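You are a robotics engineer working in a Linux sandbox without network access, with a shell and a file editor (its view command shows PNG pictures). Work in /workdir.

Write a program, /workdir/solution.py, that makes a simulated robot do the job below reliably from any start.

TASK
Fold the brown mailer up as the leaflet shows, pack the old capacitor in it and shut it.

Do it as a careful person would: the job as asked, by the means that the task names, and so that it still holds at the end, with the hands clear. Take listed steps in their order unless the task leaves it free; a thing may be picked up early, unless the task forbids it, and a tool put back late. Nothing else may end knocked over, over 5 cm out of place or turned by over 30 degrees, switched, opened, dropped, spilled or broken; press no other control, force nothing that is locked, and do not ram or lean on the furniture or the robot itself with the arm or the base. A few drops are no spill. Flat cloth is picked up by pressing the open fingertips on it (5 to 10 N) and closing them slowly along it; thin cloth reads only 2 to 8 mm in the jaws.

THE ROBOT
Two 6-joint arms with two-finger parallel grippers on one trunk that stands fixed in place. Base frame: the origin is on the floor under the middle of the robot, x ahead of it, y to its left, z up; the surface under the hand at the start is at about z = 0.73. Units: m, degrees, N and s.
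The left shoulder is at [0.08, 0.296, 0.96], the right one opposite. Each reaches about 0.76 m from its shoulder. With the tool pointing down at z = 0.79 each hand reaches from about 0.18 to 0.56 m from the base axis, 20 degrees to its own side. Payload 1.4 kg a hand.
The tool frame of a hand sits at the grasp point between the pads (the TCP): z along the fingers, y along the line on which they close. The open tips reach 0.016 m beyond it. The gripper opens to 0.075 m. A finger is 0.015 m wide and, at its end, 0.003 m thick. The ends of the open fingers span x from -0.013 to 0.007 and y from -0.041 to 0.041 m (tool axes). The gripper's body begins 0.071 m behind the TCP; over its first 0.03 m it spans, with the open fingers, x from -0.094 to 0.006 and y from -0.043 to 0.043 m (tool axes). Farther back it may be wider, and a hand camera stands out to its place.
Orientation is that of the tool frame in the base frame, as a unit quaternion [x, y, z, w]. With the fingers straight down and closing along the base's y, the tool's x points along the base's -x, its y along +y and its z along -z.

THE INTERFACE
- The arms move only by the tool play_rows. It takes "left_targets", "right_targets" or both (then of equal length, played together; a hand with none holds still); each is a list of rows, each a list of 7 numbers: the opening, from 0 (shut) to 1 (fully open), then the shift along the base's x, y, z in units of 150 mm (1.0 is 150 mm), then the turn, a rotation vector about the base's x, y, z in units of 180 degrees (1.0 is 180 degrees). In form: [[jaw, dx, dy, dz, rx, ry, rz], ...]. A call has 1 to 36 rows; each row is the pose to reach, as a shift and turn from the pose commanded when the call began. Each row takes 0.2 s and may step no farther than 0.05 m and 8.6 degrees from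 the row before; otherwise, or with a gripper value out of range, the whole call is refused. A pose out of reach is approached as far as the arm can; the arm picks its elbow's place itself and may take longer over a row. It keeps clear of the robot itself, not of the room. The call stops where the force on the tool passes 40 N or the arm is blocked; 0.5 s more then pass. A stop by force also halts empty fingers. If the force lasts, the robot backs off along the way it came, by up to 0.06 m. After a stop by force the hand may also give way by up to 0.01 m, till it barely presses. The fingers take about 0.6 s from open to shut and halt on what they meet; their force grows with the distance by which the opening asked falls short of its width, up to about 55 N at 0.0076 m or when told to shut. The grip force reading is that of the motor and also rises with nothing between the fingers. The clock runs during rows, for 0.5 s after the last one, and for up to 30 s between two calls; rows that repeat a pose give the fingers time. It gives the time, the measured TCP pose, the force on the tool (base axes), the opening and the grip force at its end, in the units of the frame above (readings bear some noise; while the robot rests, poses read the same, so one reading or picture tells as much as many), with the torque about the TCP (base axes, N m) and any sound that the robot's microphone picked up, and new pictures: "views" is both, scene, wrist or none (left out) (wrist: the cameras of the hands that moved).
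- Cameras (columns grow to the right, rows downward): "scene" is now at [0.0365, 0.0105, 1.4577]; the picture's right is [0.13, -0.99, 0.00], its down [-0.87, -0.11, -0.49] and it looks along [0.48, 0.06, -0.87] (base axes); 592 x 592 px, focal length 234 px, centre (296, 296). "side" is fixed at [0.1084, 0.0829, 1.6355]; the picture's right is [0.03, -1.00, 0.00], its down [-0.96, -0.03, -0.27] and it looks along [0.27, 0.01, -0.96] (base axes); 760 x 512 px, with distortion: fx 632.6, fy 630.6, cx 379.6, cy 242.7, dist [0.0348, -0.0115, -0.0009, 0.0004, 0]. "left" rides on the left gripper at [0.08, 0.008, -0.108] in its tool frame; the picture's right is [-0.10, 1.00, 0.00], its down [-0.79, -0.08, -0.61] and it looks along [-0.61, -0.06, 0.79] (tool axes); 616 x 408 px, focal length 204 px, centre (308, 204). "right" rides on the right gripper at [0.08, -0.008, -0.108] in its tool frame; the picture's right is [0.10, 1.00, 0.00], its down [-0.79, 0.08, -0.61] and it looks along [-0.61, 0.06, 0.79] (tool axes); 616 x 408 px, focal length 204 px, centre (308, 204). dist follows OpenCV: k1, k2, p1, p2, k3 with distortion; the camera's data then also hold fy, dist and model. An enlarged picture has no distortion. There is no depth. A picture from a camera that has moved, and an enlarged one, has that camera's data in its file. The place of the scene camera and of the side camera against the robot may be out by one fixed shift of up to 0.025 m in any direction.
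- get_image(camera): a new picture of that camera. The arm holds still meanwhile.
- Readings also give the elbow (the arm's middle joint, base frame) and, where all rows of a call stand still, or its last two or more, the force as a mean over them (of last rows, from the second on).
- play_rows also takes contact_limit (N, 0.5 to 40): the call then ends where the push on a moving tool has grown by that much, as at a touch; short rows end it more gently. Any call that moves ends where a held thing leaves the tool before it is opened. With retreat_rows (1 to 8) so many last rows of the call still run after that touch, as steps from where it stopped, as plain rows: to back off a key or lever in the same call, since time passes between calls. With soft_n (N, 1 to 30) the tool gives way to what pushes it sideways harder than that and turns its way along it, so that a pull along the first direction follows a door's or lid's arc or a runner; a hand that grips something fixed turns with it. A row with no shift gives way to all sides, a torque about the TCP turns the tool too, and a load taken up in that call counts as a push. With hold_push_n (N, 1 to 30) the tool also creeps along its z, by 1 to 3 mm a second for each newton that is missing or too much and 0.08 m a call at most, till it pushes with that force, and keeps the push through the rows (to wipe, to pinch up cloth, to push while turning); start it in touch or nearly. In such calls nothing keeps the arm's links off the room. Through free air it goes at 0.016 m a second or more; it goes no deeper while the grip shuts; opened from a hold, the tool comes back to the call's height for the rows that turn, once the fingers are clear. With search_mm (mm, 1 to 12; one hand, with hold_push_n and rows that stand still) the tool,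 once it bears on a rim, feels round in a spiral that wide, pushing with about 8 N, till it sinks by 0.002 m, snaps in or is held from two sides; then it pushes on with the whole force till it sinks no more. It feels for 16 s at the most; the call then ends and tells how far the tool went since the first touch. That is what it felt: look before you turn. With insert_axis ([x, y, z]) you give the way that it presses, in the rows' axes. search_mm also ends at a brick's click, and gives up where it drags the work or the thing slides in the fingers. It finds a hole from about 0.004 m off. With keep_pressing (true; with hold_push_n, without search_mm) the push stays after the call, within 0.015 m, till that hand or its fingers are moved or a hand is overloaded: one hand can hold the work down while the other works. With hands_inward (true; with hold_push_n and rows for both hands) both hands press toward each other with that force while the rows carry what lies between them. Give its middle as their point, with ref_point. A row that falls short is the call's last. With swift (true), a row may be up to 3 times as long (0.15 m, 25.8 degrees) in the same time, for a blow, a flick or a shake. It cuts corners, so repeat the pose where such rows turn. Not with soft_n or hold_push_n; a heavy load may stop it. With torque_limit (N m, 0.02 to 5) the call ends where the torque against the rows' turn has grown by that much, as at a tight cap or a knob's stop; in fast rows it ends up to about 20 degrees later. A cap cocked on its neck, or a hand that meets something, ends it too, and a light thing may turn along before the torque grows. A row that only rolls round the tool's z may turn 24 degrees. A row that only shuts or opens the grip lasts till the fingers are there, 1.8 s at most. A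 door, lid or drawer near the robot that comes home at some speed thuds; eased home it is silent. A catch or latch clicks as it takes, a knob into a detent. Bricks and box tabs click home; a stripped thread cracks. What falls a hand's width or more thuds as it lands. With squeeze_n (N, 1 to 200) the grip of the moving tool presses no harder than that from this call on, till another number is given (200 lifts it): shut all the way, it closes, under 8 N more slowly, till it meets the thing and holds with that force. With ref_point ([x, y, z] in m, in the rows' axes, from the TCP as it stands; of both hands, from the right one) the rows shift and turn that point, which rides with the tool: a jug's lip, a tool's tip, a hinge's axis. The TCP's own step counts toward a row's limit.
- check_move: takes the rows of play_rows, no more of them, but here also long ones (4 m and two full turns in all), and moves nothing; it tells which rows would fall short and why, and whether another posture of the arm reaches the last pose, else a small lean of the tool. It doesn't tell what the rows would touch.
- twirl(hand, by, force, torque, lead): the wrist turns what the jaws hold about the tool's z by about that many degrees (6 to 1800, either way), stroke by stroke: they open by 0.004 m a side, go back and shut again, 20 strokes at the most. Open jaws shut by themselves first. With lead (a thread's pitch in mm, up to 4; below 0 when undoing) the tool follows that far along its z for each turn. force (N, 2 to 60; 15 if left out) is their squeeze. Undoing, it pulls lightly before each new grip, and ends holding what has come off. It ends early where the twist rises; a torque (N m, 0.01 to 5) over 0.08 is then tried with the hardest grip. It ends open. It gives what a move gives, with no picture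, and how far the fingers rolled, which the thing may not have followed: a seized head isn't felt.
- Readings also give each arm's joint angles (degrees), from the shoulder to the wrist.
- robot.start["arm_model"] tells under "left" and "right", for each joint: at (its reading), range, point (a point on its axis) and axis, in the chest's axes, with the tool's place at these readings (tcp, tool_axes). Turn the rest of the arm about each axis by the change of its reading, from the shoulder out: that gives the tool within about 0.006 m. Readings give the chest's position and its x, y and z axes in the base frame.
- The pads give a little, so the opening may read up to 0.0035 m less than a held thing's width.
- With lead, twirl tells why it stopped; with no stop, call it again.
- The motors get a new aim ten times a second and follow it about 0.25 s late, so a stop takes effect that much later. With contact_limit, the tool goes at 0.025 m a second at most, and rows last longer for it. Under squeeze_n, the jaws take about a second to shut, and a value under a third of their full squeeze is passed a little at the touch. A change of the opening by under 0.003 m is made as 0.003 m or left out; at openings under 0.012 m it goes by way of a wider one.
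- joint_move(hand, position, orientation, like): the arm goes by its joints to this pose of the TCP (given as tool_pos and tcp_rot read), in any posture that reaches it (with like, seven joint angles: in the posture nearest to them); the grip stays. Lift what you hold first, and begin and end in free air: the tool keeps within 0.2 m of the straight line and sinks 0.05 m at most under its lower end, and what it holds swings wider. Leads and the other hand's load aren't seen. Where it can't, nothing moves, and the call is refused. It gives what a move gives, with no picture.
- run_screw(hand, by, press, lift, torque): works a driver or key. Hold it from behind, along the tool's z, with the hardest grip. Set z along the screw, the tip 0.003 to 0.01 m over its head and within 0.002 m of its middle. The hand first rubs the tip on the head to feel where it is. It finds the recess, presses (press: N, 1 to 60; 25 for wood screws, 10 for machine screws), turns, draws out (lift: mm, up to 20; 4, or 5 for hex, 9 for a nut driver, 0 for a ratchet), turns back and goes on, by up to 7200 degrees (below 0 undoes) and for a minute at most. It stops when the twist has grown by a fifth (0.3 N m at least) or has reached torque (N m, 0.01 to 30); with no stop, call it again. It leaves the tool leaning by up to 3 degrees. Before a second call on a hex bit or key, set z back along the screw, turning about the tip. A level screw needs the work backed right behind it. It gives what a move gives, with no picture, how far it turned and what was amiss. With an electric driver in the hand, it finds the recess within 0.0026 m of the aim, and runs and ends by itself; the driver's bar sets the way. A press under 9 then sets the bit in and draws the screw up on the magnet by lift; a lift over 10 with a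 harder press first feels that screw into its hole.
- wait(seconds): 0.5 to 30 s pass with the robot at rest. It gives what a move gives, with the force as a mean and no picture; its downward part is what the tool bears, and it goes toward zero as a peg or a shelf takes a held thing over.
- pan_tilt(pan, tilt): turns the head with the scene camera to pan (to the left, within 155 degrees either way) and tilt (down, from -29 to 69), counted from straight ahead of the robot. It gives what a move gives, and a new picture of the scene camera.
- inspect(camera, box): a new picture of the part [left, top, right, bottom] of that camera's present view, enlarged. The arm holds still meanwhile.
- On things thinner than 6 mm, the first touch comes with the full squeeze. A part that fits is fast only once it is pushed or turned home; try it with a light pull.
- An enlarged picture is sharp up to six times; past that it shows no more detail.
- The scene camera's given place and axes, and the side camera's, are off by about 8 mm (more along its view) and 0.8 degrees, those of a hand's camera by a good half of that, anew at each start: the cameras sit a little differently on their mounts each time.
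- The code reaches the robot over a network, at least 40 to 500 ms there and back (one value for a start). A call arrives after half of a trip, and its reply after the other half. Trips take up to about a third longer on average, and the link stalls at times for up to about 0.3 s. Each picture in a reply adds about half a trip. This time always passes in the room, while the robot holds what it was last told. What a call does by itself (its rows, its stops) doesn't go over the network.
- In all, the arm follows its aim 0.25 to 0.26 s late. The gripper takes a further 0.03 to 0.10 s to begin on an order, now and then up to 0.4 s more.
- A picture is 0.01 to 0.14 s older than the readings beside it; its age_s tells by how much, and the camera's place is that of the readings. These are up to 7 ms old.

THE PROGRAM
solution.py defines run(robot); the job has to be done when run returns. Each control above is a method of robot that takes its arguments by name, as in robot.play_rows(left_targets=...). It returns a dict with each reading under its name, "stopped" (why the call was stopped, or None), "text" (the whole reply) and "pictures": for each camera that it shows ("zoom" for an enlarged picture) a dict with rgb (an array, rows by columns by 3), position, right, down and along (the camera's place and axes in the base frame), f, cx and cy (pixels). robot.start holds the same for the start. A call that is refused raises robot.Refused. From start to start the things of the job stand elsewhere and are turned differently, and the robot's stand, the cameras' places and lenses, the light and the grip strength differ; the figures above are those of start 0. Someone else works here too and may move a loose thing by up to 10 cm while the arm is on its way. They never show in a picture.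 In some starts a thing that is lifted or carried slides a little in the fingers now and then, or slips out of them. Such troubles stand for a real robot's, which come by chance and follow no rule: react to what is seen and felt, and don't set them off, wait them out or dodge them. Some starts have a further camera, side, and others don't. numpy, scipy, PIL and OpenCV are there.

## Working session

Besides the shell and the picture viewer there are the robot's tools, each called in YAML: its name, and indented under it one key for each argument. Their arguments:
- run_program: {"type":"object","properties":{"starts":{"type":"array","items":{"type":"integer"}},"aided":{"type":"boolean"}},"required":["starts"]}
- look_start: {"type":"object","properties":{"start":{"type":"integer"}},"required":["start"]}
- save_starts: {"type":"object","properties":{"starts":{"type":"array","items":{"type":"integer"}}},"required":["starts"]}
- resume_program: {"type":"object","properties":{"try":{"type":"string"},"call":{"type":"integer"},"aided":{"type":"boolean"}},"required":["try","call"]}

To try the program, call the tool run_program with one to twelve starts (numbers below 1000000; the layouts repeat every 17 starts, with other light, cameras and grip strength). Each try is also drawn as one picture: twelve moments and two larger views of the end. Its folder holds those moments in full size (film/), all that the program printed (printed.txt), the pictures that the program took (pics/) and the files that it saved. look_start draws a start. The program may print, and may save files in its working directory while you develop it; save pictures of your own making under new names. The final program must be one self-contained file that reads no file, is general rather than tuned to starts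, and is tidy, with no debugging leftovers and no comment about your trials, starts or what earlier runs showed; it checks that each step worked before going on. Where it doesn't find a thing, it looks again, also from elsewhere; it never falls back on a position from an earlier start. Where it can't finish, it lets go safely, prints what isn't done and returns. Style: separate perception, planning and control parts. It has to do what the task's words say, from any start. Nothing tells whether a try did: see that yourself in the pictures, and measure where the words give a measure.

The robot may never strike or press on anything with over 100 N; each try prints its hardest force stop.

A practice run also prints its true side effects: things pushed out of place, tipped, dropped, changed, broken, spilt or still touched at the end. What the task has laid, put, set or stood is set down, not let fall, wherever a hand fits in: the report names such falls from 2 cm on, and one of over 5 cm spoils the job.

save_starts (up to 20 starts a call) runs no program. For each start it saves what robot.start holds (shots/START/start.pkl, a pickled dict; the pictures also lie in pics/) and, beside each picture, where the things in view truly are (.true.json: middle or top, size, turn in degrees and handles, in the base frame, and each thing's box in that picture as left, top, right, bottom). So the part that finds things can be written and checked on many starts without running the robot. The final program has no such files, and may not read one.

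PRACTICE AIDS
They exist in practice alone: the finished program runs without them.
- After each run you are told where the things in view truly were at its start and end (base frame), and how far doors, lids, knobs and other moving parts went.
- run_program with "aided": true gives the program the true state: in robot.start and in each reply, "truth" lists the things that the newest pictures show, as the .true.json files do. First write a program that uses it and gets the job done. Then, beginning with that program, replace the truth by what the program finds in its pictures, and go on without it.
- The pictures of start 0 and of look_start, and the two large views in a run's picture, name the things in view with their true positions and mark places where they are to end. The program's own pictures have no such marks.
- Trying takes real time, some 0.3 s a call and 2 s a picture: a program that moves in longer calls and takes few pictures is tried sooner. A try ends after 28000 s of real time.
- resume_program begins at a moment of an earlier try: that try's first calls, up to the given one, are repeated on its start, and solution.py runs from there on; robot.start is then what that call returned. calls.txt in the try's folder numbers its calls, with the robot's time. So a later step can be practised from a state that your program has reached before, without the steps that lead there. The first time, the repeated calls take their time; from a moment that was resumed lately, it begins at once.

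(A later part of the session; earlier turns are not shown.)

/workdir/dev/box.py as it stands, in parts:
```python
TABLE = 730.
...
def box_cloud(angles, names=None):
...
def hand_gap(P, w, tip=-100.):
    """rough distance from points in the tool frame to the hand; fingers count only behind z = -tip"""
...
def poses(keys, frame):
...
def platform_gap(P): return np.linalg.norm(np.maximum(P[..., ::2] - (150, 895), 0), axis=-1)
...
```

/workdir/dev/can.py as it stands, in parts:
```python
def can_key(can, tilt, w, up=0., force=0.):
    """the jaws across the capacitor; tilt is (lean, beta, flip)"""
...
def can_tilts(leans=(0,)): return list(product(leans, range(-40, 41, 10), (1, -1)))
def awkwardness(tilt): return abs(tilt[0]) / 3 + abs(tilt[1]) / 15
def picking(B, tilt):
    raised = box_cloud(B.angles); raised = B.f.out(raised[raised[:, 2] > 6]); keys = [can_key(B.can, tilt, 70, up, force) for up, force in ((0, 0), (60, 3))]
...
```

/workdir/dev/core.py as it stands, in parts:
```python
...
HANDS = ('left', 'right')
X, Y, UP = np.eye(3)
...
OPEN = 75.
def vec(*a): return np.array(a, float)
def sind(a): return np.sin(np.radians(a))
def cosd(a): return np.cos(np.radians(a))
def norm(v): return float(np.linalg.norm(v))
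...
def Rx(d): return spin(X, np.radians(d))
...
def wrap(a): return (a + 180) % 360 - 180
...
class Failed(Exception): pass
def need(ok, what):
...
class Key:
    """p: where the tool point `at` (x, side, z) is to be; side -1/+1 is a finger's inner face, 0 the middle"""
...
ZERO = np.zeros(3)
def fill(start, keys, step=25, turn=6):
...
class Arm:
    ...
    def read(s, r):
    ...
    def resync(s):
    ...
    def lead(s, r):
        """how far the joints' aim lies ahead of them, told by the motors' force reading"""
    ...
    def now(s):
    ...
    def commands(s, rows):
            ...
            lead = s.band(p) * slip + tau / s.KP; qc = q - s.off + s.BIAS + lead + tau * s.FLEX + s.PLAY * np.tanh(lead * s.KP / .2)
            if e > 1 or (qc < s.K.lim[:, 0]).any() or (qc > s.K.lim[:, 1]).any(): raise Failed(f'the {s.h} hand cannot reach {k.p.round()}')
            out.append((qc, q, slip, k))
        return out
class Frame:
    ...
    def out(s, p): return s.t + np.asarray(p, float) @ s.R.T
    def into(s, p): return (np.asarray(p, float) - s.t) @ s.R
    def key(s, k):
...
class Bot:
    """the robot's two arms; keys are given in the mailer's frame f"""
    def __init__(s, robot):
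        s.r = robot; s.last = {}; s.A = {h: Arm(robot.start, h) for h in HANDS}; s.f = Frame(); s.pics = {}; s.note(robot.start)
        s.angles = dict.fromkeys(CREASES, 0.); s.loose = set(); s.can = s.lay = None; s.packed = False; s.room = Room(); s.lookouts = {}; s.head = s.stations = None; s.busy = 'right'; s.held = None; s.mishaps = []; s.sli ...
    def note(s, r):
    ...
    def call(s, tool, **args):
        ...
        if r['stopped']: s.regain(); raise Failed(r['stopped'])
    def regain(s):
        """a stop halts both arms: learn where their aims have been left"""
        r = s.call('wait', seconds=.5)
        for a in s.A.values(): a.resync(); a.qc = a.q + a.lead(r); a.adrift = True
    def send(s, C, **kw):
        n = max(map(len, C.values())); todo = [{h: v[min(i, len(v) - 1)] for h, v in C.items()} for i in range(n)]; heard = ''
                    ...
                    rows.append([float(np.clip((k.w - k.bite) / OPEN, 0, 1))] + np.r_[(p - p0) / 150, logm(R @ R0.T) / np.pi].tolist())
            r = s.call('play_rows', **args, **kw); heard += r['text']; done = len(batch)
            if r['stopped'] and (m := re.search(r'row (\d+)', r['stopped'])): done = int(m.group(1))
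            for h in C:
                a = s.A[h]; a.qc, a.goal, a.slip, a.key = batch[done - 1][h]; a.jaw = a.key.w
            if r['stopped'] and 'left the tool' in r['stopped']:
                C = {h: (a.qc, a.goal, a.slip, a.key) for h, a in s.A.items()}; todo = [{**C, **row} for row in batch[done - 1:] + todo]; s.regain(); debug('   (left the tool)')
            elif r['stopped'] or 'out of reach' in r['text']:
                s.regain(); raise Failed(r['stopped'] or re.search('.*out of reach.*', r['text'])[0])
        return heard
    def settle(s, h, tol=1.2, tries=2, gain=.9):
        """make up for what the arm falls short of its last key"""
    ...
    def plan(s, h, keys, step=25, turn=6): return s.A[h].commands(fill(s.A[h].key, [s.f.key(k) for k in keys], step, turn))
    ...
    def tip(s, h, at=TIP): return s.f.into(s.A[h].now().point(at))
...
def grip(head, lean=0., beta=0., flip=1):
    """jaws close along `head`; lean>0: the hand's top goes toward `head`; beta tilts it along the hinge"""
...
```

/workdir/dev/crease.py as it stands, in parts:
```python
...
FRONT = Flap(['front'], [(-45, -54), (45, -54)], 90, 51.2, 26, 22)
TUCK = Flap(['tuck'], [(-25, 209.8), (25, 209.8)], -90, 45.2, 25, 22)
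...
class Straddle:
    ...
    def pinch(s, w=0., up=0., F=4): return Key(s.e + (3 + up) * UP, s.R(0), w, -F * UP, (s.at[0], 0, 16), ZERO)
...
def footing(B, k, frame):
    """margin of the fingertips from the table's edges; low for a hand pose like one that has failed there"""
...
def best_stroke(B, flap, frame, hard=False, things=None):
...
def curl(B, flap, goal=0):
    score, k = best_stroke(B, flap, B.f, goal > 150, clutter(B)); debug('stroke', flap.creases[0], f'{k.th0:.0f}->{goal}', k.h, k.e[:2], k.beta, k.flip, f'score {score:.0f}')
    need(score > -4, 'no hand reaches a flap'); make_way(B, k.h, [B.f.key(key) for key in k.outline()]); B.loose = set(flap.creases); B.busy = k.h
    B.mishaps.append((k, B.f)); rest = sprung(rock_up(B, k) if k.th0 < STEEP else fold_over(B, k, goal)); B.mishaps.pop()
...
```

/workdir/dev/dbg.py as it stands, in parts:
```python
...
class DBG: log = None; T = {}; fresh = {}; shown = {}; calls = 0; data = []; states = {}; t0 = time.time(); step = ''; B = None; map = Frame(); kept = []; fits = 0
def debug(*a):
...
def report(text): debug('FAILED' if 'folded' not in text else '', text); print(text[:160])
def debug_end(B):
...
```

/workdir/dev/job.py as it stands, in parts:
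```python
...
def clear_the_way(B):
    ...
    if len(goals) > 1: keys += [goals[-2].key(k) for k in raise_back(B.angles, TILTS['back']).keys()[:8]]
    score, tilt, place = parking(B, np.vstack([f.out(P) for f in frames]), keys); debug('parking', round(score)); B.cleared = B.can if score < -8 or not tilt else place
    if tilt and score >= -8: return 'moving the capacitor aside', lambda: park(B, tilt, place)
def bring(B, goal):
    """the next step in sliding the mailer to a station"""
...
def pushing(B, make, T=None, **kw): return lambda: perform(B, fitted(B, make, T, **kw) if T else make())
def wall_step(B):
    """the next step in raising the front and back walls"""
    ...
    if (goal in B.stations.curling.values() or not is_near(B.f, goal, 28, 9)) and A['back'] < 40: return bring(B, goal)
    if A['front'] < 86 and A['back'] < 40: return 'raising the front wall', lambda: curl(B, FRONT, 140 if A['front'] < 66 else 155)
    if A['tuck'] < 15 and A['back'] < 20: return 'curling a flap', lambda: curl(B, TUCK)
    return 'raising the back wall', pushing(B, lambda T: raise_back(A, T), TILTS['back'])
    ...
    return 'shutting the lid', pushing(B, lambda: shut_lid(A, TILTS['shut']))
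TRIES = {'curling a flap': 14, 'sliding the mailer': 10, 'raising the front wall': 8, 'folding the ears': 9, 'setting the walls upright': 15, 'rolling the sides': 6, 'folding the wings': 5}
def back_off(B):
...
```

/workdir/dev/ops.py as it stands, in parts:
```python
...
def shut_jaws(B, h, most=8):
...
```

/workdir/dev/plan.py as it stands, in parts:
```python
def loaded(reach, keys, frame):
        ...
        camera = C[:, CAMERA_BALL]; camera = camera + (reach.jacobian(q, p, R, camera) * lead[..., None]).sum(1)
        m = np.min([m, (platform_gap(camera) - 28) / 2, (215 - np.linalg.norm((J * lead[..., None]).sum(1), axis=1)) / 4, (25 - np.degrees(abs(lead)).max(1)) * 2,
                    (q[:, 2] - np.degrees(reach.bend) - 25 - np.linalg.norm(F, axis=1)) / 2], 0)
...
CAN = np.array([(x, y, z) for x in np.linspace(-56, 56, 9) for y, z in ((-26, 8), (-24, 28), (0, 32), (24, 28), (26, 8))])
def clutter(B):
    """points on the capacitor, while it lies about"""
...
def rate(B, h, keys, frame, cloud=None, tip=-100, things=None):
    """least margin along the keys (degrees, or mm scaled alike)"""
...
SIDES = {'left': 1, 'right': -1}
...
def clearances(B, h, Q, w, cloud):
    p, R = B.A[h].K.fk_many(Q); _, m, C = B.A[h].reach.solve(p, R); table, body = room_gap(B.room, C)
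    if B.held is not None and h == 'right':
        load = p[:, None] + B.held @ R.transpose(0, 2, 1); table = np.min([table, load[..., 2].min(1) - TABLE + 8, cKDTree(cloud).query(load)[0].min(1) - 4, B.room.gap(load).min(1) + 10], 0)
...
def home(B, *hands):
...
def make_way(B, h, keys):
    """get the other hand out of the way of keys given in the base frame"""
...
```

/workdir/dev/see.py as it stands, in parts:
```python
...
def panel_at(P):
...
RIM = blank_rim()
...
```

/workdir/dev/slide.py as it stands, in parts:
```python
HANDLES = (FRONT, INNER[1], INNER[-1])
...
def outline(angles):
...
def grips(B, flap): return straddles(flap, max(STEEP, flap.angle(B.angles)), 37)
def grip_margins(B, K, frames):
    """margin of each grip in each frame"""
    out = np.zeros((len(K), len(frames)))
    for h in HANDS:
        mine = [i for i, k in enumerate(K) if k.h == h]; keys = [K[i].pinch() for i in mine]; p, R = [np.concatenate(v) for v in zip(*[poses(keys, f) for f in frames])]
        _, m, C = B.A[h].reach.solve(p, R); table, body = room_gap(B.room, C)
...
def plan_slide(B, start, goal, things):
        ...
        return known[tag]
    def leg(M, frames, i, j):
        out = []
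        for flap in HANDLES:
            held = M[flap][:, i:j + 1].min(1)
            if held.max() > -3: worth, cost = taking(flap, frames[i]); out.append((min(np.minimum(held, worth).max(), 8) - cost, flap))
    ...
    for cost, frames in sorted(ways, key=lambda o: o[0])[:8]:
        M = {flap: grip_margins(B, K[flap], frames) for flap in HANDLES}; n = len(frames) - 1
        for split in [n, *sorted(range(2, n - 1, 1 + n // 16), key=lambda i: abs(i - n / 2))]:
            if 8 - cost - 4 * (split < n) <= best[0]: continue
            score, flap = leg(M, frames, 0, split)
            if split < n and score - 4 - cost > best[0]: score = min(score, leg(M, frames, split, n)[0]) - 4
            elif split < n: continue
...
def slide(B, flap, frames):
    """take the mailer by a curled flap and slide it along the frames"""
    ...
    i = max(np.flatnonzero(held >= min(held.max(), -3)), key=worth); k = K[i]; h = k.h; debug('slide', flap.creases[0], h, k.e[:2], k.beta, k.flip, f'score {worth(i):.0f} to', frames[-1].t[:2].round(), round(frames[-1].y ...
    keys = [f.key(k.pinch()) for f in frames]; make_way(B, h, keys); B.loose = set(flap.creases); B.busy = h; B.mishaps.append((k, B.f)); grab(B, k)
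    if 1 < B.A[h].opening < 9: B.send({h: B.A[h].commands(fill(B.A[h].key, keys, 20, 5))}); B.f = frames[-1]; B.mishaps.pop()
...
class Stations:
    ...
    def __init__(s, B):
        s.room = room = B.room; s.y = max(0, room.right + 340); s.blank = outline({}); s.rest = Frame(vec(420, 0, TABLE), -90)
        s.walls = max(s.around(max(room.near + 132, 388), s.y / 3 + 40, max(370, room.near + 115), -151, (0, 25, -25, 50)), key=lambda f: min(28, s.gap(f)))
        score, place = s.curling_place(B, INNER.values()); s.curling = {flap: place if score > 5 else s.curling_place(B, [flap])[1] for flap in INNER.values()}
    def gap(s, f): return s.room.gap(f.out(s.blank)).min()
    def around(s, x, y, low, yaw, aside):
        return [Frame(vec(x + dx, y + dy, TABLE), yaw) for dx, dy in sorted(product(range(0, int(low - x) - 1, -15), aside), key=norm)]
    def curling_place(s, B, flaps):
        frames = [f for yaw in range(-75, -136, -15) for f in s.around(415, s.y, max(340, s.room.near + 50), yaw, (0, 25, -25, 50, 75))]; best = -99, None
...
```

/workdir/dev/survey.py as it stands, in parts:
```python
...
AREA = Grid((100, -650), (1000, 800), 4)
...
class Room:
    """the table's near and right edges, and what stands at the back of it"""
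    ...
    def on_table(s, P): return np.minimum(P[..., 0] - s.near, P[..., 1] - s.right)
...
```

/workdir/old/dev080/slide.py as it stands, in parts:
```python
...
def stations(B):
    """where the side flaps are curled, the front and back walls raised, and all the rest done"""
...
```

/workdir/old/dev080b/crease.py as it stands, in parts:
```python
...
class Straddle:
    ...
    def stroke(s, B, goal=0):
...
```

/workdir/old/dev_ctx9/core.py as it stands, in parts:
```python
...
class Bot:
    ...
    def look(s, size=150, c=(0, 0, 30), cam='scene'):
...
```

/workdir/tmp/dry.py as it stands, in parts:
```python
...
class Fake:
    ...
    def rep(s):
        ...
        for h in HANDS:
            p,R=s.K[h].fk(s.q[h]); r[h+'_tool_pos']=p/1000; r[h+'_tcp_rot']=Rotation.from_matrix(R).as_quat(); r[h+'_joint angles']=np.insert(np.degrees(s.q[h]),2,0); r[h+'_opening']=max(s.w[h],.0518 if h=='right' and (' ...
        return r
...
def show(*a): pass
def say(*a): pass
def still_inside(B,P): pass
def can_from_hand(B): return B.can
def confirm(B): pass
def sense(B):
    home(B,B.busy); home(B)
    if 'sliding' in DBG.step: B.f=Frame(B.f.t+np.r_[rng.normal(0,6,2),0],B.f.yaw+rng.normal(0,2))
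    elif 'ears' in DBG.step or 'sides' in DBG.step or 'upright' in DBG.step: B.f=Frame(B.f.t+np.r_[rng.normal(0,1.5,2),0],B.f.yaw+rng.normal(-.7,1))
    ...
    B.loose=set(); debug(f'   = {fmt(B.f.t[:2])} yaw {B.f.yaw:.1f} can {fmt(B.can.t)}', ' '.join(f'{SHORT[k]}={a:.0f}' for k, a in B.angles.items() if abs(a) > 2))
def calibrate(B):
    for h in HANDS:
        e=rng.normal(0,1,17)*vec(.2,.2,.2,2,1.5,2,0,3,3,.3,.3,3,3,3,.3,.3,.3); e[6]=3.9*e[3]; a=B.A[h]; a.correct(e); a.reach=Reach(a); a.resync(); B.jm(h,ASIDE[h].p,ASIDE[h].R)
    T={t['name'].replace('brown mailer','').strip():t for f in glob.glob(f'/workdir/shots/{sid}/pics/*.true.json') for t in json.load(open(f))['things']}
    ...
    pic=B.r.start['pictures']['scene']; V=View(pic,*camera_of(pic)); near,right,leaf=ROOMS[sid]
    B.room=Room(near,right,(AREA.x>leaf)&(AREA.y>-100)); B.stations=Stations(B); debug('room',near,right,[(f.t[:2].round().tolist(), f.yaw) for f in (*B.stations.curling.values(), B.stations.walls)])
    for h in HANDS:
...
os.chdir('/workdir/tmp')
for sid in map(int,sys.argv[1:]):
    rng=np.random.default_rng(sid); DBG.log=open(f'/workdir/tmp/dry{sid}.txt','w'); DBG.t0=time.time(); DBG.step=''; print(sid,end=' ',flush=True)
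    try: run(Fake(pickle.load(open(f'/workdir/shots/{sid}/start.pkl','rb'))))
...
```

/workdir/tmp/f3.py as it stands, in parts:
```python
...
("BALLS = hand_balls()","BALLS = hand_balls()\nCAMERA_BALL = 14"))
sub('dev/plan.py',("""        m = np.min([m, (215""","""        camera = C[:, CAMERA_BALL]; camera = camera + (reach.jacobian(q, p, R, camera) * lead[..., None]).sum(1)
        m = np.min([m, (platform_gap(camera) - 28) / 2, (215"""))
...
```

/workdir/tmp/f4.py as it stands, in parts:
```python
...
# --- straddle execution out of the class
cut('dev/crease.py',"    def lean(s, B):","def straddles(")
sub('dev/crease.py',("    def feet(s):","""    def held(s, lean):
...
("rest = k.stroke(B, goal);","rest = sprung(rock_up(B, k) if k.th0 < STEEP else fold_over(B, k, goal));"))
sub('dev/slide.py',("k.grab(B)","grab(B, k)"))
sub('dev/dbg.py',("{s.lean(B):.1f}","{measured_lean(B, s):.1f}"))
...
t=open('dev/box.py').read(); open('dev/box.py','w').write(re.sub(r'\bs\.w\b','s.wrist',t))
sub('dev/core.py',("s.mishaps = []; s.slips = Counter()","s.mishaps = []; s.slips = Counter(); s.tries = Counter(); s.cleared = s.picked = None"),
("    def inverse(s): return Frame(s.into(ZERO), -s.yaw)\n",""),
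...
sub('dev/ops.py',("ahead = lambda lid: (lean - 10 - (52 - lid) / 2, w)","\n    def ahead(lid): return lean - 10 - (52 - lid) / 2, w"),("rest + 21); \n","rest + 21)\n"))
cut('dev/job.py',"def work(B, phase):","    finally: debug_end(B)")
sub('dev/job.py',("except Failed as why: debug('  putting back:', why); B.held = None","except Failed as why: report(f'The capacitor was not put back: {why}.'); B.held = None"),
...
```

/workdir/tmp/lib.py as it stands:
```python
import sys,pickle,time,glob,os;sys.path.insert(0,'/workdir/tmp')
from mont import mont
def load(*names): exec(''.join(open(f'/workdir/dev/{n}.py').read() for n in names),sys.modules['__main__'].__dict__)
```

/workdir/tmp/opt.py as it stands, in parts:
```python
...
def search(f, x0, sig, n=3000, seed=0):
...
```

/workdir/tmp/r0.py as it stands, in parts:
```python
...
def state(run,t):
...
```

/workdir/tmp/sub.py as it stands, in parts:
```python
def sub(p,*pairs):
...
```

```bash
cd /workdir/tmp; cat ../dev/sense.py | cut -c1-330; cat > g7.py <<'E'
exec(open('r0.py').read())
B=state('081_start106',123)
def margin(h,can,leans): return max((min(rate(B,h,[can_key(can,t,70,up,f) for up,f in ((0,0),(60,3))],Frame()),10),t) for t in can_tilts(leans))
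for h in HANDS: print(h,margin(h,B.can,(0,)),margin(h,B.can,(0,9,-9,17,-17)),margin(h,B.can,(25,-25)))
for y in (100,0,-100,-200,-300):
    print(y,' | '.join(' '.join(f"{min(margin(h,Frame(vec(x,y,TABLE),yaw),(0,9,-9,17,-17))[0] for yaw in range(0,180,30)):3.0f}" for h in HANDS) for x in (230,300,400,500,550,600,650)))
E
OMP_NUM_THREADS=1 python3 g7.py
```

```text
def sight(B, camera, P, margin=25):
    """an enlarged picture of the points P, prepared for fitting the mailer"""
    view = look(B, camera, P, margin)
    if camera in HANDS: return view.prepare(blind_spots(view, B.A[camera].now()), 1.5)
    return view.prepare(blind_spots(view, balls=[arm_balls(a)[0] for a in B.A.values()]), .3)
def extent(B): return B.f.out(np.vstack([box_cloud(B.angles)[::9], box_cloud({**B.angles, **dict.fromkeys(B.loose, 20)})[::9]]))
def square(centre, half): return centre + half * np.array([(1, 1, 0), (1, -1, 0), (-1, 1, 0), (-1, -1, 0)])
def hands_aside(B):
    for h in HANDS: move(B, h, ASIDE[h])
    B.call('wait', seconds=.5)
def seek_mailer(B):
    """the rough frame of a mailer that is not where it was expected"""
    hands_aside(B); views = [sight(B, 'scene', square(vec(480, 60, TABLE), 420), 0)]
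    guesses = [Shape(Frame(t, B.f.yaw + turn), B.angles) for t in [B.f.t, *square(B.f.t, 90)] for turn in range(0, 360, 30)]
    guesses = [slide_onto(shape, views, (40,)) for shape in guesses]; guesses.sort(key=lambda shape: -shape.overlap(views))
    return max((slide_onto(shape, views) for shape in guesses[:8]), key=lambda shape: shape.overlap(views)).frame
def locate_mailer(B):
    """look at the mailer with all three cameras; gives the scene camera's view"""
    for attempt in range(3):
        if attempt: B.f = seek_mailer(B)
        if attempt == 2: B.loose = set(CREASES)
        home(B, B.busy); home(B); DBG.fresh.clear(); B.call('wait', seconds=.5); DBG.prior = dict(f=plain(B.f), angles=dict(B.angles), loose=set(B.loose))
        views = [sight(B, camera, extent(B)) for camera in (*HANDS, 'scene')]; shape = fit_mailer(views, B.f, B.angles, B.loose); log_fit(B, shape, views)
        if shape.agreement(views) > .45: B.f, B.angles, B.loose = shape.frame, shape.angles, set(); return views[-1]
    raise Failed('the mailer is not to be recognised')
def can_near(view, place, reach):
    can = find_label(view, Frame(vec(*place[:2], TABLE)), reach, range(0, 180, 5))
    return can and find_label(view, can, 6, range(-4, 5))
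def seek_can(B, *places):
    """the capacitor, looked for at the given places and then all over the table"""
    bright = find_can(look_at_table(B))
    for place in [*places, *([bright.t] if bright else []), *[vec(x, y, TABLE) for y in (-200, -420, 20, 240) for x in (310, 530)]]:
        if can := can_near(look(B, 'scene', square(place, 160), 0), place, 120): return can
    need(bright, 'the capacitor is not to be seen'); return bright
def locate_can(B):
    """the capacitor outside the mailer, or just packed; it counts as unmoved while an arm hides its place"""
    view = sight(B, 'scene', square(B.lay, 160), 0)
    if can := can_near(view, B.lay, 110): return can
    if B.can and (lookup(view.card, view.project(B.can.out(CAN))[None], 0) == 0).any(): debug('   (can hidden)'); return B.can
    hands_aside(B); debug('   (seeking can)'); return seek_can(B, B.lay)
def sense(B):
    """bring what is known of the mailer and the capacitor up to date"""
    before = B.f; view = locate_mailer(B)
    if B.packed: B.can = B.angles['lid'] < 30 and can_near(view, B.f.t, 35) or Frame(B.f.out(before.into(B.can.t)), B.f.yaw)
    else: B.can = locate_can(B); B.lay = B.can.t; B.packed = all(locked(B.angles, s) for s in (1, -1)) and bool((abs(B.f.into(B.can.t)[:2]) < (45, 30)).all())
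    log_sense(B)
def confirm(B):
    """make sure that the mailer has not been moved since it was last looked at"""
    views = [sight(B, 'scene', extent(B), 45)]; shape = Shape(B.f, B.angles); moved = slide_onto(shape, views, (16, 8, 4))
    debug(f'   confirm {shape.agreement(views):.2f} {moved.agreement(views):.2f} {norm(moved.frame.t - B.f.t):.0f} {wrap(moved.frame.yaw - B.f.yaw):.0f}')
    need(is_near(moved.frame, B.f, 9, 5) or shape.agreement(views) > max(.15, moved.agreement(views) - .2), 'the mailer has been moved')
def can_from_hand(B):
    """the capacitor as the right hand's camera sees it from just above; None if it has been moved"""
    B.call('wait', seconds=.5); seen = find_label(look(B, 'right', B.can.out(CAN * (1.8, 3, 1)), 10), B.can, 20, range(-14, 15, 2))
    debug(f'   label {DBG.score:.2f}', seen and (fmt(B.can.into(seen.t), 1), round(seen.yaw - B.can.yaw)))
    return seen if seen and is_near(seen, B.can, 14, 11) else None
left (10, (0, 40, -1)) (10, (17, 40, -1)) (10, (25, 40, -1))
right (np.float64(-15.924068962390493), (0, -30, -1)) (np.float64(5.486661331158679), (17, -40, 1)) (10, (25, 10, -1))
100   9   1 |  10  10 |  10  10 |  10   1 |  10 -14 |   8 -27 | -14 -41
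0   9   8 |  10  10 |  10  10 |  10  10 |   6   3 | -14 -14 | -22 -25
-100   1   9 |  10  10 |  10  10 |   4  10 | -14  10 | -24   6 | -39 -14
-200 -14   9 |  -1  10 | -12  10 | -20  10 | -29  10 | -41  10 | -55  -4
-300 -19   6 | -16  10 | -32  10 | -49  10 | -57  10 | -66   6 | -75  -4
```

```bash
cd /workdir && grep -h -B3 'slipped out' runs/07[78]_*/log.txt runs/08[01]_*/log.txt | grep -E 'park |pack |slipped' | cut -c1-90; echo; grep -hE '^(park|pack) \(?' runs/07[78]_*/log.txt runs/08[01]_*/log.txt | grep -oE '\((-?[0-9]+),' | sort | uniq -c
PYTHONPATH=tmp python3 - <<'E'
from sub import sub
sub('dev/core.py',
("            if e > 1 or (qc < s.K.lim[:, 0]).any() or (qc > s.K.lim[:, 1]).any(): raise Failed(f'the {s.h} hand cannot reach {k.p.round()}')\n            out.append((qc, q, slip, k))",
 "            allowed = np.clip(qc, *(s.K.lim + (.002, -.002)).T); need(e <= 1 and np.degrees(abs(allowed - qc)).max() < 3, f'the {s.h} hand cannot reach {k.p.round()}')\n            out.append((allowed, q, slip, k))"),
("""    def regain(s):
        \"\"\"a stop halts both arms: learn where their aims have been left\"\"\"
        r = s.call('wait', seconds=.5)
        for a in s.A.values(): a.resync(); a.qc = a.q + a.lead(r); a.adrift = True
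""","""    def regain(s, hands=HANDS):
        \"\"\"learn where a stop has left the arms' aims\"\"\"
        r = s.call('wait', seconds=.5)
        for a in map(s.A.get, hands): a.resync(); a.qc = a.q + a.lead(r); a.adrift = True
"""),
("""            r = s.call('play_rows', **args, **kw); heard += r['text']; done = len(batch)
            if r['stopped'] and (m := re.search(r'row (\\d+)', r['stopped'])): done = int(m.group(1))
""","""            r = s.call('play_rows', **args, **kw); heard += r['text']; why = r['stopped'] or ''.join(re.findall('.*out of reach.*', r['text']))
            ended = re.search(r'row (\\d+)', why); done = int(ended[1]) if ended else len(batch)
"""),
("""            if r['stopped'] and 'left the tool' in r['stopped']:
                C = {h: (a.qc, a.goal, a.slip, a.key) for h, a in s.A.items()}; todo = [{**C, **row} for row in batch[done - 1:] + todo]; s.regain(); debug('   (left the tool)')
            elif r['stopped'] or 'out of reach' in r['text']:
                s.regain(); raise Failed(r['stopped'] or re.search('.*out of reach.*', r['text'])[0])
""","""            if 'left the tool' in why:
                C = {h: (a.qc, a.goal, a.slip, a.key) for h, a in s.A.items()}; todo = [{**C, **row} for row in batch[done - 1:] + todo]; s.regain(); debug('   (left the tool)')
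            elif not r['stopped'] and (short := re.search(r'short by ([\\d.]+) m', why)) and float(short[1]) < .02:
                s.regain(C); todo = batch[done:] + todo; debug('   (fell short)', why[-70:])
                for h in C: s.A[h].goal, s.A[h].slip, s.A[h].key = batch[done - 1][h][1:]
            elif why: s.regain(); raise Failed(why)
"""),
("s.busy = 'right'; s.held = None;","s.busy = s.carrier = 'right'; s.held = None;"))
sub('dev/plan.py',("(platform_gap(camera) - 28) / 2","(platform_gap(camera) - 30) / 2"),("if B.held is not None and h == 'right':","if B.held is not None and h == B.carrier:"))
sub('dev/sense.py',("as the right hand's camera sees it","as the carrying hand's camera sees it"),("look(B, 'right', B.can.out","look(B, B.carrier, B.can.out"))
s=open('dev/can.py').read(); s=s[:s.index('def picking(')]
s+='''def handiness(B, h, can, tilt, cloud=None):
    """how well a hand reaches the capacitor at a place"""
    return min(rate(B, h, [can_key(can, tilt, 70, up, force) for up, force in ((0, 0), (60, 3))], Frame(), cloud), 10) - awkwardness(tilt)
def picks(B, h, leans=(0, -9, 9, -17, 17)):
    """(handiness, tilt) of the ways to pick the capacitor up where it lies, the best first"""
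    raised = box_cloud(B.angles); raised = B.f.out(raised[raised[:, 2] > 6])
    return sorted(((handiness(B, h, B.can, tilt, raised if len(raised) else None), tilt) for tilt in can_tilts(leans)), reverse=True)
def elbow_room(B, can, tree):
    """margin of the capacitor from a tree of level points, from what stands about and from the table's edges"""
    P = can.out(CAN); return min(tree.query(P[:, :2])[0].min() - 18, B.room.gap(P).min() - 15, B.room.on_table(P).min() - 4, B.room.on_table(can.t) - 32)
def spots(B, y_max): return [Frame(vec(x, y, TABLE), yaw) for x in np.arange(max(230, B.room.near + 34), 620, 15) for y in np.arange(B.room.right + 34, y_max, 15) for yaw in range(0, 180, 30)]
def best_move(B, h, places):
    """(tilt, place) of the best move of the capacitor to one of the (worth, place); None if the hand can make none"""
    best = -99, None
    for (worth, f), (pick, tilt), half in product(places, picks(B, h)[:8], (0, 180)):
        if worth + min(pick, 6) <= best[0] or pick + awkwardness(tilt) < -3: continue
        place = Frame(f.t, f.yaw + half); put = handiness(B, h, place, (0,) + tilt[1:]); score = worth + min(pick, put, 6) - abs(wrap(place.yaw - B.can.yaw)) / 100
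        if score > best[0] and put > -5: best = score, (tilt, place)
    return best[1]
def parking(B, swept, hands):
    """(hand, tilt, place) for moving the capacitor clear of the points swept by the mailer and of the right hand's keys; None if it may or must stay"""
    tree = cKDTree(swept[:, :2]); p, R = poses(hands, Frame()); w = np.array([k.w for k in hands])[:, None]
    def room(can):
        gap = elbow_room(B, can, tree); return gap if gap < -10 else min(gap, hand_gap((can.out(CAN) - p[:, None]) @ R, w).min() - 12)
    here, pick = room(B.can), picks(B, 'right')[0][0]
    if here > 0 and pick > 4: return None
    if pick < -3 and (move := passing(B)): return 'left', *move
    places = [(min(gap, 20) / 2 - norm(f.t - B.can.t) / 60 - max(0, np.hypot(f.t[0] - 60, f.t[1] + 300) - 450) / 20, f) for f in spots(B, -120) if (gap := room(f)) > min(0, here + 8)]
    move = best_move(B, 'right', sorted(places, key=lambda o: -o[0])[:25]); return move and ('right', *move)
def passing(B):
    """(tilt, place) for the left hand to move the capacitor to where the right hand reaches it well; None if it cannot"""
    tree = cKDTree(B.f.out(outline(B.angles))[:, :2]); free = [f for f in spots(B, 100) if f.t[1] > -150 and elbow_room(B, f, tree) > 5]
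    near = sorted(free, key=lambda f: norm(f.t[:2] - (420, -40)))[:60]
    return best_move(B, 'left', [(ease, f) for f in near if (ease := min(6, max(handiness(B, 'right', f, tilt) for tilt in can_tilts()))) > 2])
def reach(B, h, *keys, step=25, **kw): return B.send({h: B.A[h].commands(fill(B.A[h].key, keys, step))}, **kw)
def pick_up(B, h, tilt):
    """grip the capacitor, having looked at it again from just above"""
    B.busy = B.carrier = h; make_way(B, h, [can_key(B.can, tilt, OPEN, 60)]); move(B, h, can_key(B.can, tilt, OPEN, 60))
    can = can_from_hand(B); B.can = None; need(can, 'the capacitor is not where it was'); w = OPEN if tilt[0] == 0 else 68
    reach(B, h, can_key(can, tilt, w, 25)); B.settle(h); reach(B, h, can_key(can, tilt, w), step=10); reach(B, h, can_key(can, tilt, 0), squeeze_n=30); shut_jaws(B, h, 58)
    need(44 < B.A[h].opening < 58, 'the jaws missed the capacitor'); key = can_key(can, tilt, 0)
    B.held = (can.out(CAN[::2]) - key.p) @ key.R; B.picked = can, tilt; return can
def still_held(B):
    if B.A[B.carrier].opening < 44: B.held = None; raise Failed('the capacitor slipped out of the jaws')
def carry(B, key): still_held(B); move(B, B.carrier, key); still_held(B); B.settle(B.carrier)
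def set_down(B, can, tilt):
    """lower the held capacitor onto the table, from just above its place"""
    reach(B, B.carrier, can_key(can, tilt, 0, 6, 3), *[can_key(can, tilt, 0, -2, -1)] * 2, step=10); B.held = None; B.can = can; B.lay = can.t
    reach(B, B.carrier, *[can_key(can, tilt, OPEN)] * 3, can_key(can, tilt, OPEN, 60))
def park(B, h, tilt, place):
    debug('park', h, tilt, place.t[:2], place.yaw); level = (0,) + tilt[1:]; make_way(B, h, [can_key(place, level, OPEN, 60)] + [can_key(B.can, tilt, OPEN, 60)]); can = pick_up(B, h, tilt)
    reach(B, h, can_key(can, tilt, 0, 22, 3)); carry(B, can_key(place, level, 0, 22, 3)); set_down(B, place, level)
def inside_key(B, turn, tilt, w, up, force=0):
    """the jaws across the capacitor in the mailer, leaning away from the lid"""
    lean = Rx(11); return B.f.key(Key(vec(0, 1, 28) + up * (lean @ UP), lean @ grip(turn + 90, 0, *tilt[1:]), w, force * UP, (0, 0, 0), ZERO))
def packing(B):
    """(hand, tilt, turn) of the best way to take the capacitor into the mailer"""
    cloud = B.f.out(box_cloud(B.angles)); best = -9, None
    for h in HANDS[::-1]:
        for (pick, tilt), turn in product(picks(B, h), (0, 180)):
            if pick <= best[0] or pick + awkwardness(tilt) < -4: continue
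            keys = [inside_key(B, turn, tilt, 59, up) for up in (0, 70)]; put = min(rate(B, h, keys, Frame()), rate(B, h, keys, Frame(), cloud) + 38)
            score = min(pick, put - awkwardness(tilt)) - abs(wrap(B.f.yaw + turn - B.can.yaw)) / 100 - 3 * (h == 'left')
            if score > best[0] and put > -5: best = score, (h, tilt, turn)
    debug('pack', best[1], round(best[0])); need(best[1], 'the capacitor is out of reach'); return best[1]
def pack(B):
    h, tilt, turn = packing(B)
    def inside(w, up, force=0): return inside_key(B, turn, tilt, w, up, force)
    can = pick_up(B, h, tilt); reach(B, h, can_key(can, tilt, 0, 40, 3)); near = inside(0, 72, 3); near.p = near.p + B.f.R @ vec(-70 * SIDES[h], -45, 0)
    carry(B, near); confirm(B); reach(B, h, inside(0, 66, 3), step=15); B.settle(h); still_held(B); show(B, 'over', h)
    reach(B, h, *[inside(0, up, force) for up, force in ((12, 3), (2, 2), (-1, -1))], step=10); show(B, 'down', h)
    need(B.tip(h, (0, 0, 0))[2] < 40, 'the capacitor does not go into the mailer'); B.held = None
    reach(B, h, *[inside(59, 0)] * 3, inside(59, 75), step=15); B.lay = B.f.t
def put_back(B):
    """return a capacitor that is still held to where it was picked up"""
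    can, tilt = B.picked; key = B.A[B.carrier].now()
    reach(B, B.carrier, Key(vec(*key.p[:2], max(key.p[2], TABLE + 95)), key.R, 0., 3 * UP, (0, 0, 0), ZERO), step=12); carry(B, can_key(can, tilt, 0, 22, 3)); set_down(B, can, tilt)
'''
open('dev/can.py','w').write(s)
sub('dev/job.py',
("""    score, tilt, place = parking(B, np.vstack([f.out(P) for f in frames]), keys); debug('parking', round(score)); B.cleared = B.can if score < -8 or not tilt else place
    if tilt and score >= -8: return 'moving the capacitor aside', lambda: park(B, tilt, place)
""","""    move = parking(B, np.vstack([f.out(P) for f in frames]), keys); debug('parking', move and move[0]); B.cleared = B.can if move is None else move[2] if move[0] == 'right' else None
    return move and ('moving the capacitor aside', lambda: park(B, *move))
"""),
("def wall_step(B):","""def stroke(B, what, flap, goal=0):
    \"\"\"the step that bends a flap at the walls' station, or that first slides the mailer to where a hand reaches it\"\"\"
    if best_stroke(B, flap, B.f, goal > 150, clutter(B))[0] > -3.5: return what, lambda: curl(B, flap, goal)
    B.stations.walls = B.stations.wall_place(B, [flap], goal > 150); return bring(B, B.stations.walls)
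def wall_step(B):"""),
("return 'raising the front wall', lambda: curl(B, FRONT, 140 if A['front'] < 66 else 155)","return stroke(B, 'raising the front wall', FRONT, 140 if A['front'] < 66 else 155)"),
("if A['tuck'] < 15 and A['back'] < 20: return 'curling a flap', lambda: curl(B, TUCK)","if A['tuck'] < 15 and A['back'] < 20: return stroke(B, 'curling a flap', TUCK)"),
("TRIES = {","TRIES = {'moving the capacitor aside': 6, 'packing the capacitor': 6, "))
sub('dev/slide.py',
("        s.walls = max(s.around(max(room.near + 132, 388), s.y / 3 + 40, max(370, room.near + 115), -151, (0, 25, -25, 50)), key=lambda f: min(28, s.gap(f)))\n","        s.walls = s.wall_place(B, (FRONT, TUCK))\n"),
("    def curling_place(s, B, flaps):","""    def wall_place(s, B, flaps, hard=False):
        x, y = max(s.room.near + 132, 388), s.y / 3 + 40
        def worth(f):
            spare = s.gap(f) - 20; return min(spare / 2, spare / 8, 1) - norm(f.t[:2] - (x, y)) / 30 + min(2, *(best_stroke(B, flap, f, hard)[0] for flap in flaps))
        return max(s.around(x, y, max(370, s.room.near + 115), -151, (0, 20, -20, 45, -40)), key=worth)
    def curling_place(s, B, flaps):"""),
("    keys = [f.key(k.pinch()) for f in frames]; make_way","    shoved = 13 * cosd(min(90, k.th0)) * flap.n; keys = [Frame(f.out(-u * shoved), f.yaw).key(k.pinch()) for f, u in zip(frames, np.linspace(0, 1, len(frames)))]; make_way"))
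E
cd tmp; python3 - <<'E'
s=open('dry.py').read()
s=s.replace("h=='right' and ('capac' in DBG.step)","h==DBG.B.carrier and ('capac' in DBG.step)").replace("def calibrate(B):\n","def calibrate(B):\n    DBG.B=B\n")
s=s.replace("    B.room=Room(near,right,(AREA.x>leaf)&(AREA.y>-100)); B.stations","    if sid!=num: near,right,leaf=scramble(B,near,right,leaf)\n    B.room=Room(near,right,(AREA.x>leaf)&(AREA.y>-100)); B.stations")
s=s.replace("def can_from_hand(B): return B.can\n","""def can_from_hand(B):
    if num!=sid and not DBG.fits and rng.random()<.5:
        DBG.fits=1; tree=cKDTree(B.f.out(outline(B.angles))[:,:2])
        for _ in range(99):
            t=rng.uniform(0,360); c=Frame(B.can.t+rng.uniform(50,100)*vec(cosd(t),sind(t),0),B.can.yaw+rng.normal(0,10))
            if elbow_room(B,c,tree)>-8 and np.hypot(*c.t[:2])<620: DBG.moved=c; debug('MOVED',c.t,c.yaw); return None
    return B.can
def scramble(B,near,right,leaf):
    f0,c0=B.f,B.can
    for _ in range(9999):
        f=Frame(f0.t+np.r_[rng.uniform(-45,45,2),0],rng.uniform(-180,180)); c=Frame(c0.t+np.r_[rng.uniform(-60,60,2),0],rng.uniform(0,360)); P=f.out(RIM[0]); Q=c.out(CAN)
        if 345<f.t[0]<530 and np.hypot(*f.t[:2])<600 and P[:,0].min()>near-35 and P[:,0].max()<leaf+20 and cKDTree(P).query(Q)[0].min()>25 and (panel_at(f.into(Q))<0).all() and Q[:,0].min()>near+10 and Q[:,1].min()>right+15 and np.hypot(*c.t[:2])<590: break
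    B.f,B.can=f,c; debug('LAYOUT',f.t,round(f.yaw),c.t,round(c.yaw)); return near,right,max(leaf,P[:,0].max()+8)
""")
s=s.replace("    home(B,B.busy); home(B)\n","    if B.can is None and getattr(DBG,'moved',None): B.can=DBG.moved; DBG.moved=None; DBG.step=''\n    home(B,B.busy); home(B)\n")
s=s.replace("for sid in map(int,sys.argv[1:]):\n    rng=np.random.default_rng(sid); DBG.log=open(f'/workdir/tmp/dry{sid}.txt','w');","os.makedirs('dry',exist_ok=True)\nfor num in map(int,sys.argv[1:]):\n    sid=num%17; DBG.fits=0; rng=np.random.default_rng(num); DBG.log=open(f'/workdir/tmp/dry/{num}.txt','w');").replace("print(sid,end","print(num,end")
s=s.replace("def say(*a): pass\n","def say(*a): pass\ndef report(t): debug('FAILED' if 'folded' not in t else '',t); print(t[:70] if 'folded' not in t and 'not where' not in t else '',end=' ')\ndef debug_end(B): print(f'{time.time()-DBG.t0:.0f}s',list(B.tries.values())[:4],flush=True)\n")
open('dry.py','w').write(s)
E
rm -f dry[0-9]*.txt; export OMP_NUM_THREADS=1; (python3 dry.py 0 1 2 3 4 5 6 7 8 > d_a.txt 2>&1 & python3 dry.py 9 10 11 12 13 14 15 16 > d_b.txt 2>&1; wait); cat d_a.txt d_b.txt | cut -c1-300
```

```text
pack 180 (0, 0, 1) 9
FAILED the capacitor slipped out of the jaws
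park (0, 0, -1) [ 458. -312.] 180
FAILED the capacitor slipped out of the jaws
park (17, -10, -1) [ 316. -230.] 150
FAILED Trouble in moving the capacitor aside: the capacitor slipped out of the jaws.

      1 (-17,
     87 (0,
      3 (17,
      1 (9,
0  18s [1, 5, 3, 4]
1  24s [1, 5, 5, 4]
2  18s [1, 5, 5, 2]
3  16s [1, 5, 6, 2]
4  14s [1, 5, 4, 2]
5  15s [1, 5, 4, 4]
6  15s [1, 7, 4, 2]
7  16s [1, 5, 5, 4]
8  16s [1, 5, 5, 2]
9  15s [1, 5, 4, 2]
10 Trouble in sliding the mailer: the left hand cannot reach [366.  45. 8 The left hand takes another way out: the left hand cannot reach [362.  The left hand takes another way out: the left hand cannot reach [362.   15s [1, 5, 4, 4]
11  14s [1, 7, 3, 2]
12  14s [1, 5, 3, 4]
13  15s [1, 5, 3, 2]
14  16s [1, 5, 4, 2]
15  16s [1, 5, 3, 2]
16  30s [1, 7, 4, 2]
```

```bash
cd /workdir/tmp; grep -B3 -A6 FAILED dry/10.txt | cut -c1-200 | head -24; export OMP_NUM_THREADS=1; (timeout 560 python3 dry.py $(seq 17 40) > d_a.txt 2>&1 & timeout 560 python3 dry.py $(seq 41 64) > d_b.txt 2>&1; wait); cat d_a.txt d_b.txt | grep -E 'Troub|Not|Trace|Err' | cut -c1-260; cat d_a.txt d_b.txt | wc -l
```

```text
bring [420.   0.] -90 -3
## sliding the mailer call 517 @448
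slide front left [-45. -54.] 30 1 score -4 to [420.   0.] -90
FAILED Trouble in sliding the mailer: the left hand cannot reach [366.  45. 813.].
FAILED The left hand takes another way out: the left hand cannot reach [362.  32. 802.].
FAILED The left hand takes another way out: the left hand cannot reach [362.  41. 826.].
   = 416,-4 yaw -88.5 can 443,-312,730 fw=90 bw=92 l=4 tf=26 riw=58 liw=21
## folding the ears call 525 @477
  fitted 7->7 
   = 417,-5 yaw -88.0 can 443,-312,730 fw=90 bw=92 l=4 tf=26 riw=58 lbe=88 liw=21
## folding the ears call 537 @508
  fitted 7->7 
28 Trouble in curling a flap: no hand reaches a flap. Trouble in curling a flap: no hand reaches a flap. Trouble in curling a flap: no hand reaches a flap. Trouble in curling a flap: no hand reaches a flap. Trouble in curling a flap: no hand reaches a flap. Tr
60  Trouble in curling a flap: no hand reaches a flap. Trouble in curling a flap: no hand reaches a flap. Trouble in curling a flap: no hand reaches a flap. Trouble in curling a flap: no hand reaches a flap. Trouble in curling a flap: no hand reaches a flap. T
48
```

```bash
cd /workdir/tmp; grep -E '^(room|bring|slide|stroke|park|LAYOUT|MOVED)' dry/10.txt | cut -c1-150; for n in 28 60; do echo == $n; grep -E '^(room|bring|slide|stroke|park|LAYOUT|MOVED)' dry/$n.txt | head -12 | cut -c1-150; done; echo; grep -hE '^(slide|stroke)' dry/*.txt | grep -oE '^(slide|stroke)|score -?[0-9]+' | paste - - | sort | uniq -c | awk '$4<0'; grep -h '^bring' dry/*.txt | awk '{print $NF}' | sort -n | uniq -c | tr '\n' ';' | tr -s ' '
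```

```text
room 304 -346 [([400.0, 0.0], -90), ([400.0, 0.0], -90), ([421.0, 40.0], -151)]
parking right
park right (0, 0, 1) [ 443. -312.] 0
stroke ('top', 1) 0->0 left [148.   0.] -30 1 score 6
bring [400.   0.] -90 2
stroke ('top', 1) 21->0 left [148.   0.] -30 1 score 5
bring [400.   0.] -90 2
stroke ('top', 1) 36->0 left [148.   0.] -30 1 score 4
bring [400.   0.] -90 8
slide ('top', 1) right [148.   0.] -20 1 score 9 to [400.   0.] -90
stroke ('top', -1) 0->0 left [-148.    0.] 20 -1 score 10
bring [421.  40.] -151 7
slide ('top', 1) right [148.   0.] 0 1 score 10 to [421.  40.] -151
stroke front 0->140 right [ 45. -54.] 20 -1 score 1
stroke front 22->140 right [ 45. -54.] 20 -1 score 1
stroke front 42->140 right [ 45. -54.] 20 -1 score 8
stroke front 77->155 right [ 45. -54.] 20 -1 score 2
stroke tuck 0->0 right [ 25.  209.8] -30 1 score 1
bring [420.   0.] -90 -3
slide front left [-45. -54.] 30 1 score -4 to [420.   0.] -90
bring [420.   0.] -90 8
slide front left [-45. -54.] 10 1 score 8 to [420.   0.] -90
== 28
LAYOUT [475.4  77.3 730. ] -156 [ 461.8 -257.7  730. ] 218
room 300 -398 [([400.0, 0.0], -90), ([400.0, 0.0], -90), ([417.0, 40.0], -151)]
parking right
park right (0, 0, -1) [ 409. -334.] 180
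bring [400.   0.] -90 -7
stroke front 0->0 left [ 45. -54.] 40 -1 score -5
bring [400.   0.] -90 -7
stroke front 0->0 left [ 45. -54.] 40 -1 score -5
bring [400.   0.] -90 -7
stroke front 0->0 left [ 45. -54.] 40 -1 score -5
bring [400.   0.] -90 -7
stroke front 0->0 left [ 45. -54.] 40 -1 score -5
== 60
LAYOUT [390.5  63.2 730. ] 16 [ 377.  -126.3  730. ] 221
room 200 -398 [([355.0, 0.0], -90), ([355.0, 0.0], -90), ([388.0, 40.0], -151)]
parking right
park right (0, 0, -1) [ 279. -304.] 240
MOVED [424.1 -99.  730. ] 219.48231912618022
parking right
park right (0, 0, -1) [ 384. -334.] 180
bring [355.   0.] -90 -12
stroke front 0->0 left [-45. -54.] 0 1 score -5
bring [355.   0.] -90 -12
stroke front 0->0 left [-45. -54.] 0 1 score -5
bring [355.   0.] -90 -12

     32 slide	score -1
     40 slide	score -2
      2 slide	score -3
      2 slide	score -4
      1 slide	score -5
      1 slide	score -8
     15 stroke	score -1
      5 stroke	score -2
      5 stroke	score -3
     28 stroke	score -5
 1 -20; 1 -19; 4 -18; 2 -16; 1 -14; 3 -13; 16 -12; 3 -11; 5 -10; 7 -9; 5 -8; 20 -7; 6 -6; 7 -5; 7 -4; 14 -3; 72 -2; 22 -1; 8 0; 20 1; 25 2; 19 3; 23 4; 9 5; 37 6; 59 7; 45 8;
```

```bash
cd /workdir; cd tmp; cat > g8.py <<'E'
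import sys
nums=sys.argv[1:]; sys.argv=sys.argv[:1]
exec(open('dry.py').read())
for num in map(int,nums):
    sid=num%17; rng=np.random.default_rng(num); DBG.log=open('/dev/null','w'); DBG.fits=1
    B=Bot(Fake(pickle.load(open(f'/workdir/shots/{sid}/start.pkl','rb')))); calibrate(B); B.can=Frame(vec(400,-330,TABLE))
    print(num,B.f.t,B.f.yaw)
    for flap in HANDLES+(TUCK,):
        s,k=best_stroke(B,flap,B.f); print('  ',flap.creases[0],round(s,1),k.h,k.beta,'foot',round(footing(B,k,B.f)),'rate',round(rate(B,k.h,k.outline(),B.f),1), B.f.out(k.e).round())
E
OMP_NUM_THREADS=1 python3 g8.py 28 60
```

```text
28 [475.4  77.3 730. ] -155.88994933338034
   front -5.3 left 40 foot 83 rate -2.7 [412. 108. 730.]
   ('top', 1) -19.9 left 0 foot -20 rate -9.5 [340.  17. 730.]
   ('top', -1) -25.8 left 0 foot 99 rate -25.8 [611. 138. 730.]
   tuck -0.2 right -30 foot 99 rate 1.8 [ 538. -124.  730.]
60 [390.5  63.2 730. ] 16.468397495593933
   front -4.5 left 0 foot 99 rate -4.5 [363.  -1. 730.]
   ('top', 1) -17.2 left 20 foot 99 rate -15.9 [532. 105. 730.]
   ('top', -1) -14.4 left 0 foot -14 rate -6.8 [249.  21. 730.]
   tuck 5.6 left 20 foot 99 rate 6.9 [355. 271. 730.]
```

```bash
cd /workdir; PYTHONPATH=tmp python3 - <<'E'
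from sub import sub
sub('dev/slide.py',
("def grip_margins(B, K, frames):\n    \"\"\"margin of each grip in each frame\"\"\"","def grip_margins(B, K, frames, up=0):\n    \"\"\"margin of each grip in each frame, at some height over the flap\"\"\""),
("keys = [K[i].pinch() for i in mine]","keys = [K[i].pinch(up=up) for i in mine]"),
("    def leg(M, frames, i, j):","    def leg(M, above, frames, i, j):"),
("held = M[flap][:, i:j + 1].min(1)","held = np.minimum(M[flap][:, i:j + 1].min(1), above[flap][:, j] + 4)"),
("        M = {flap: grip_margins(B, K[flap], frames) for flap in HANDLES}; n","        M, above = [{flap: grip_margins(B, K[flap], frames, up) for flap in HANDLES} for up in (0, 80)]; n"),
("leg(M, frames, 0, split)","leg(M, above, frames, 0, split)"),("leg(M, frames, split, n)","leg(M, above, frames, split, n)"))
sub('dev/crease.py',("need(score > -4,","need(score > -8,"))
E
cd tmp; export OMP_NUM_THREADS=1; (timeout 570 python3 dry.py 0 1 2 3 4 5 6 7 8 28 $(seq 65 76) > d_a.txt 2>&1 & timeout 570 python3 dry.py 9 10 11 12 13 14 15 16 60 $(seq 77 89) > d_b.txt 2>&1; wait); cat d_a.txt d_b.txt | grep -E 'Troub|Not|Trace|Err' | cut -c1-260; cat d_a.txt d_b.txt | wc -l;  for n in $(seq 0 16); do grep -E '^(slide|stroke)' dry/$n.txt | grep -oE 'score -[0-9]+' | tr -d 'score' | tr -d '\n'; echo -n "|"; done; grep -l 'park left' dry/*.txt; grep -h "^pack" dry/*.txt | cut -c1-14 | sort | uniq -c
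```

```text
28 Trouble in curling a flap: the left hand cannot reach [422.  87. 733.] Trouble in curling a flap: the left hand cannot reach [421.  88. 733.] Trouble in curling a flap: the left hand cannot reach [423.  84. 733.] Trouble in curling a flap: the left hand can
10 Trouble in sliding the mailer: the left hand cannot reach [366.  45. 8 The left hand takes another way out: the left hand cannot reach [362.  The left hand takes another way out: the left hand cannot reach [362.   13s [1, 5, 4, 4]
44
 -1 -2| -1| -0 -1| -1 -2| -2| -2 -2| -3| -1 -1 -2 -2| -1 -2 -2| -2 -2| -4| -5| -1 -2 -1| -0 -1 -1| -1| -2| -2 -3 -0 -3|dry/89.txt
    104 pack ('right',
```

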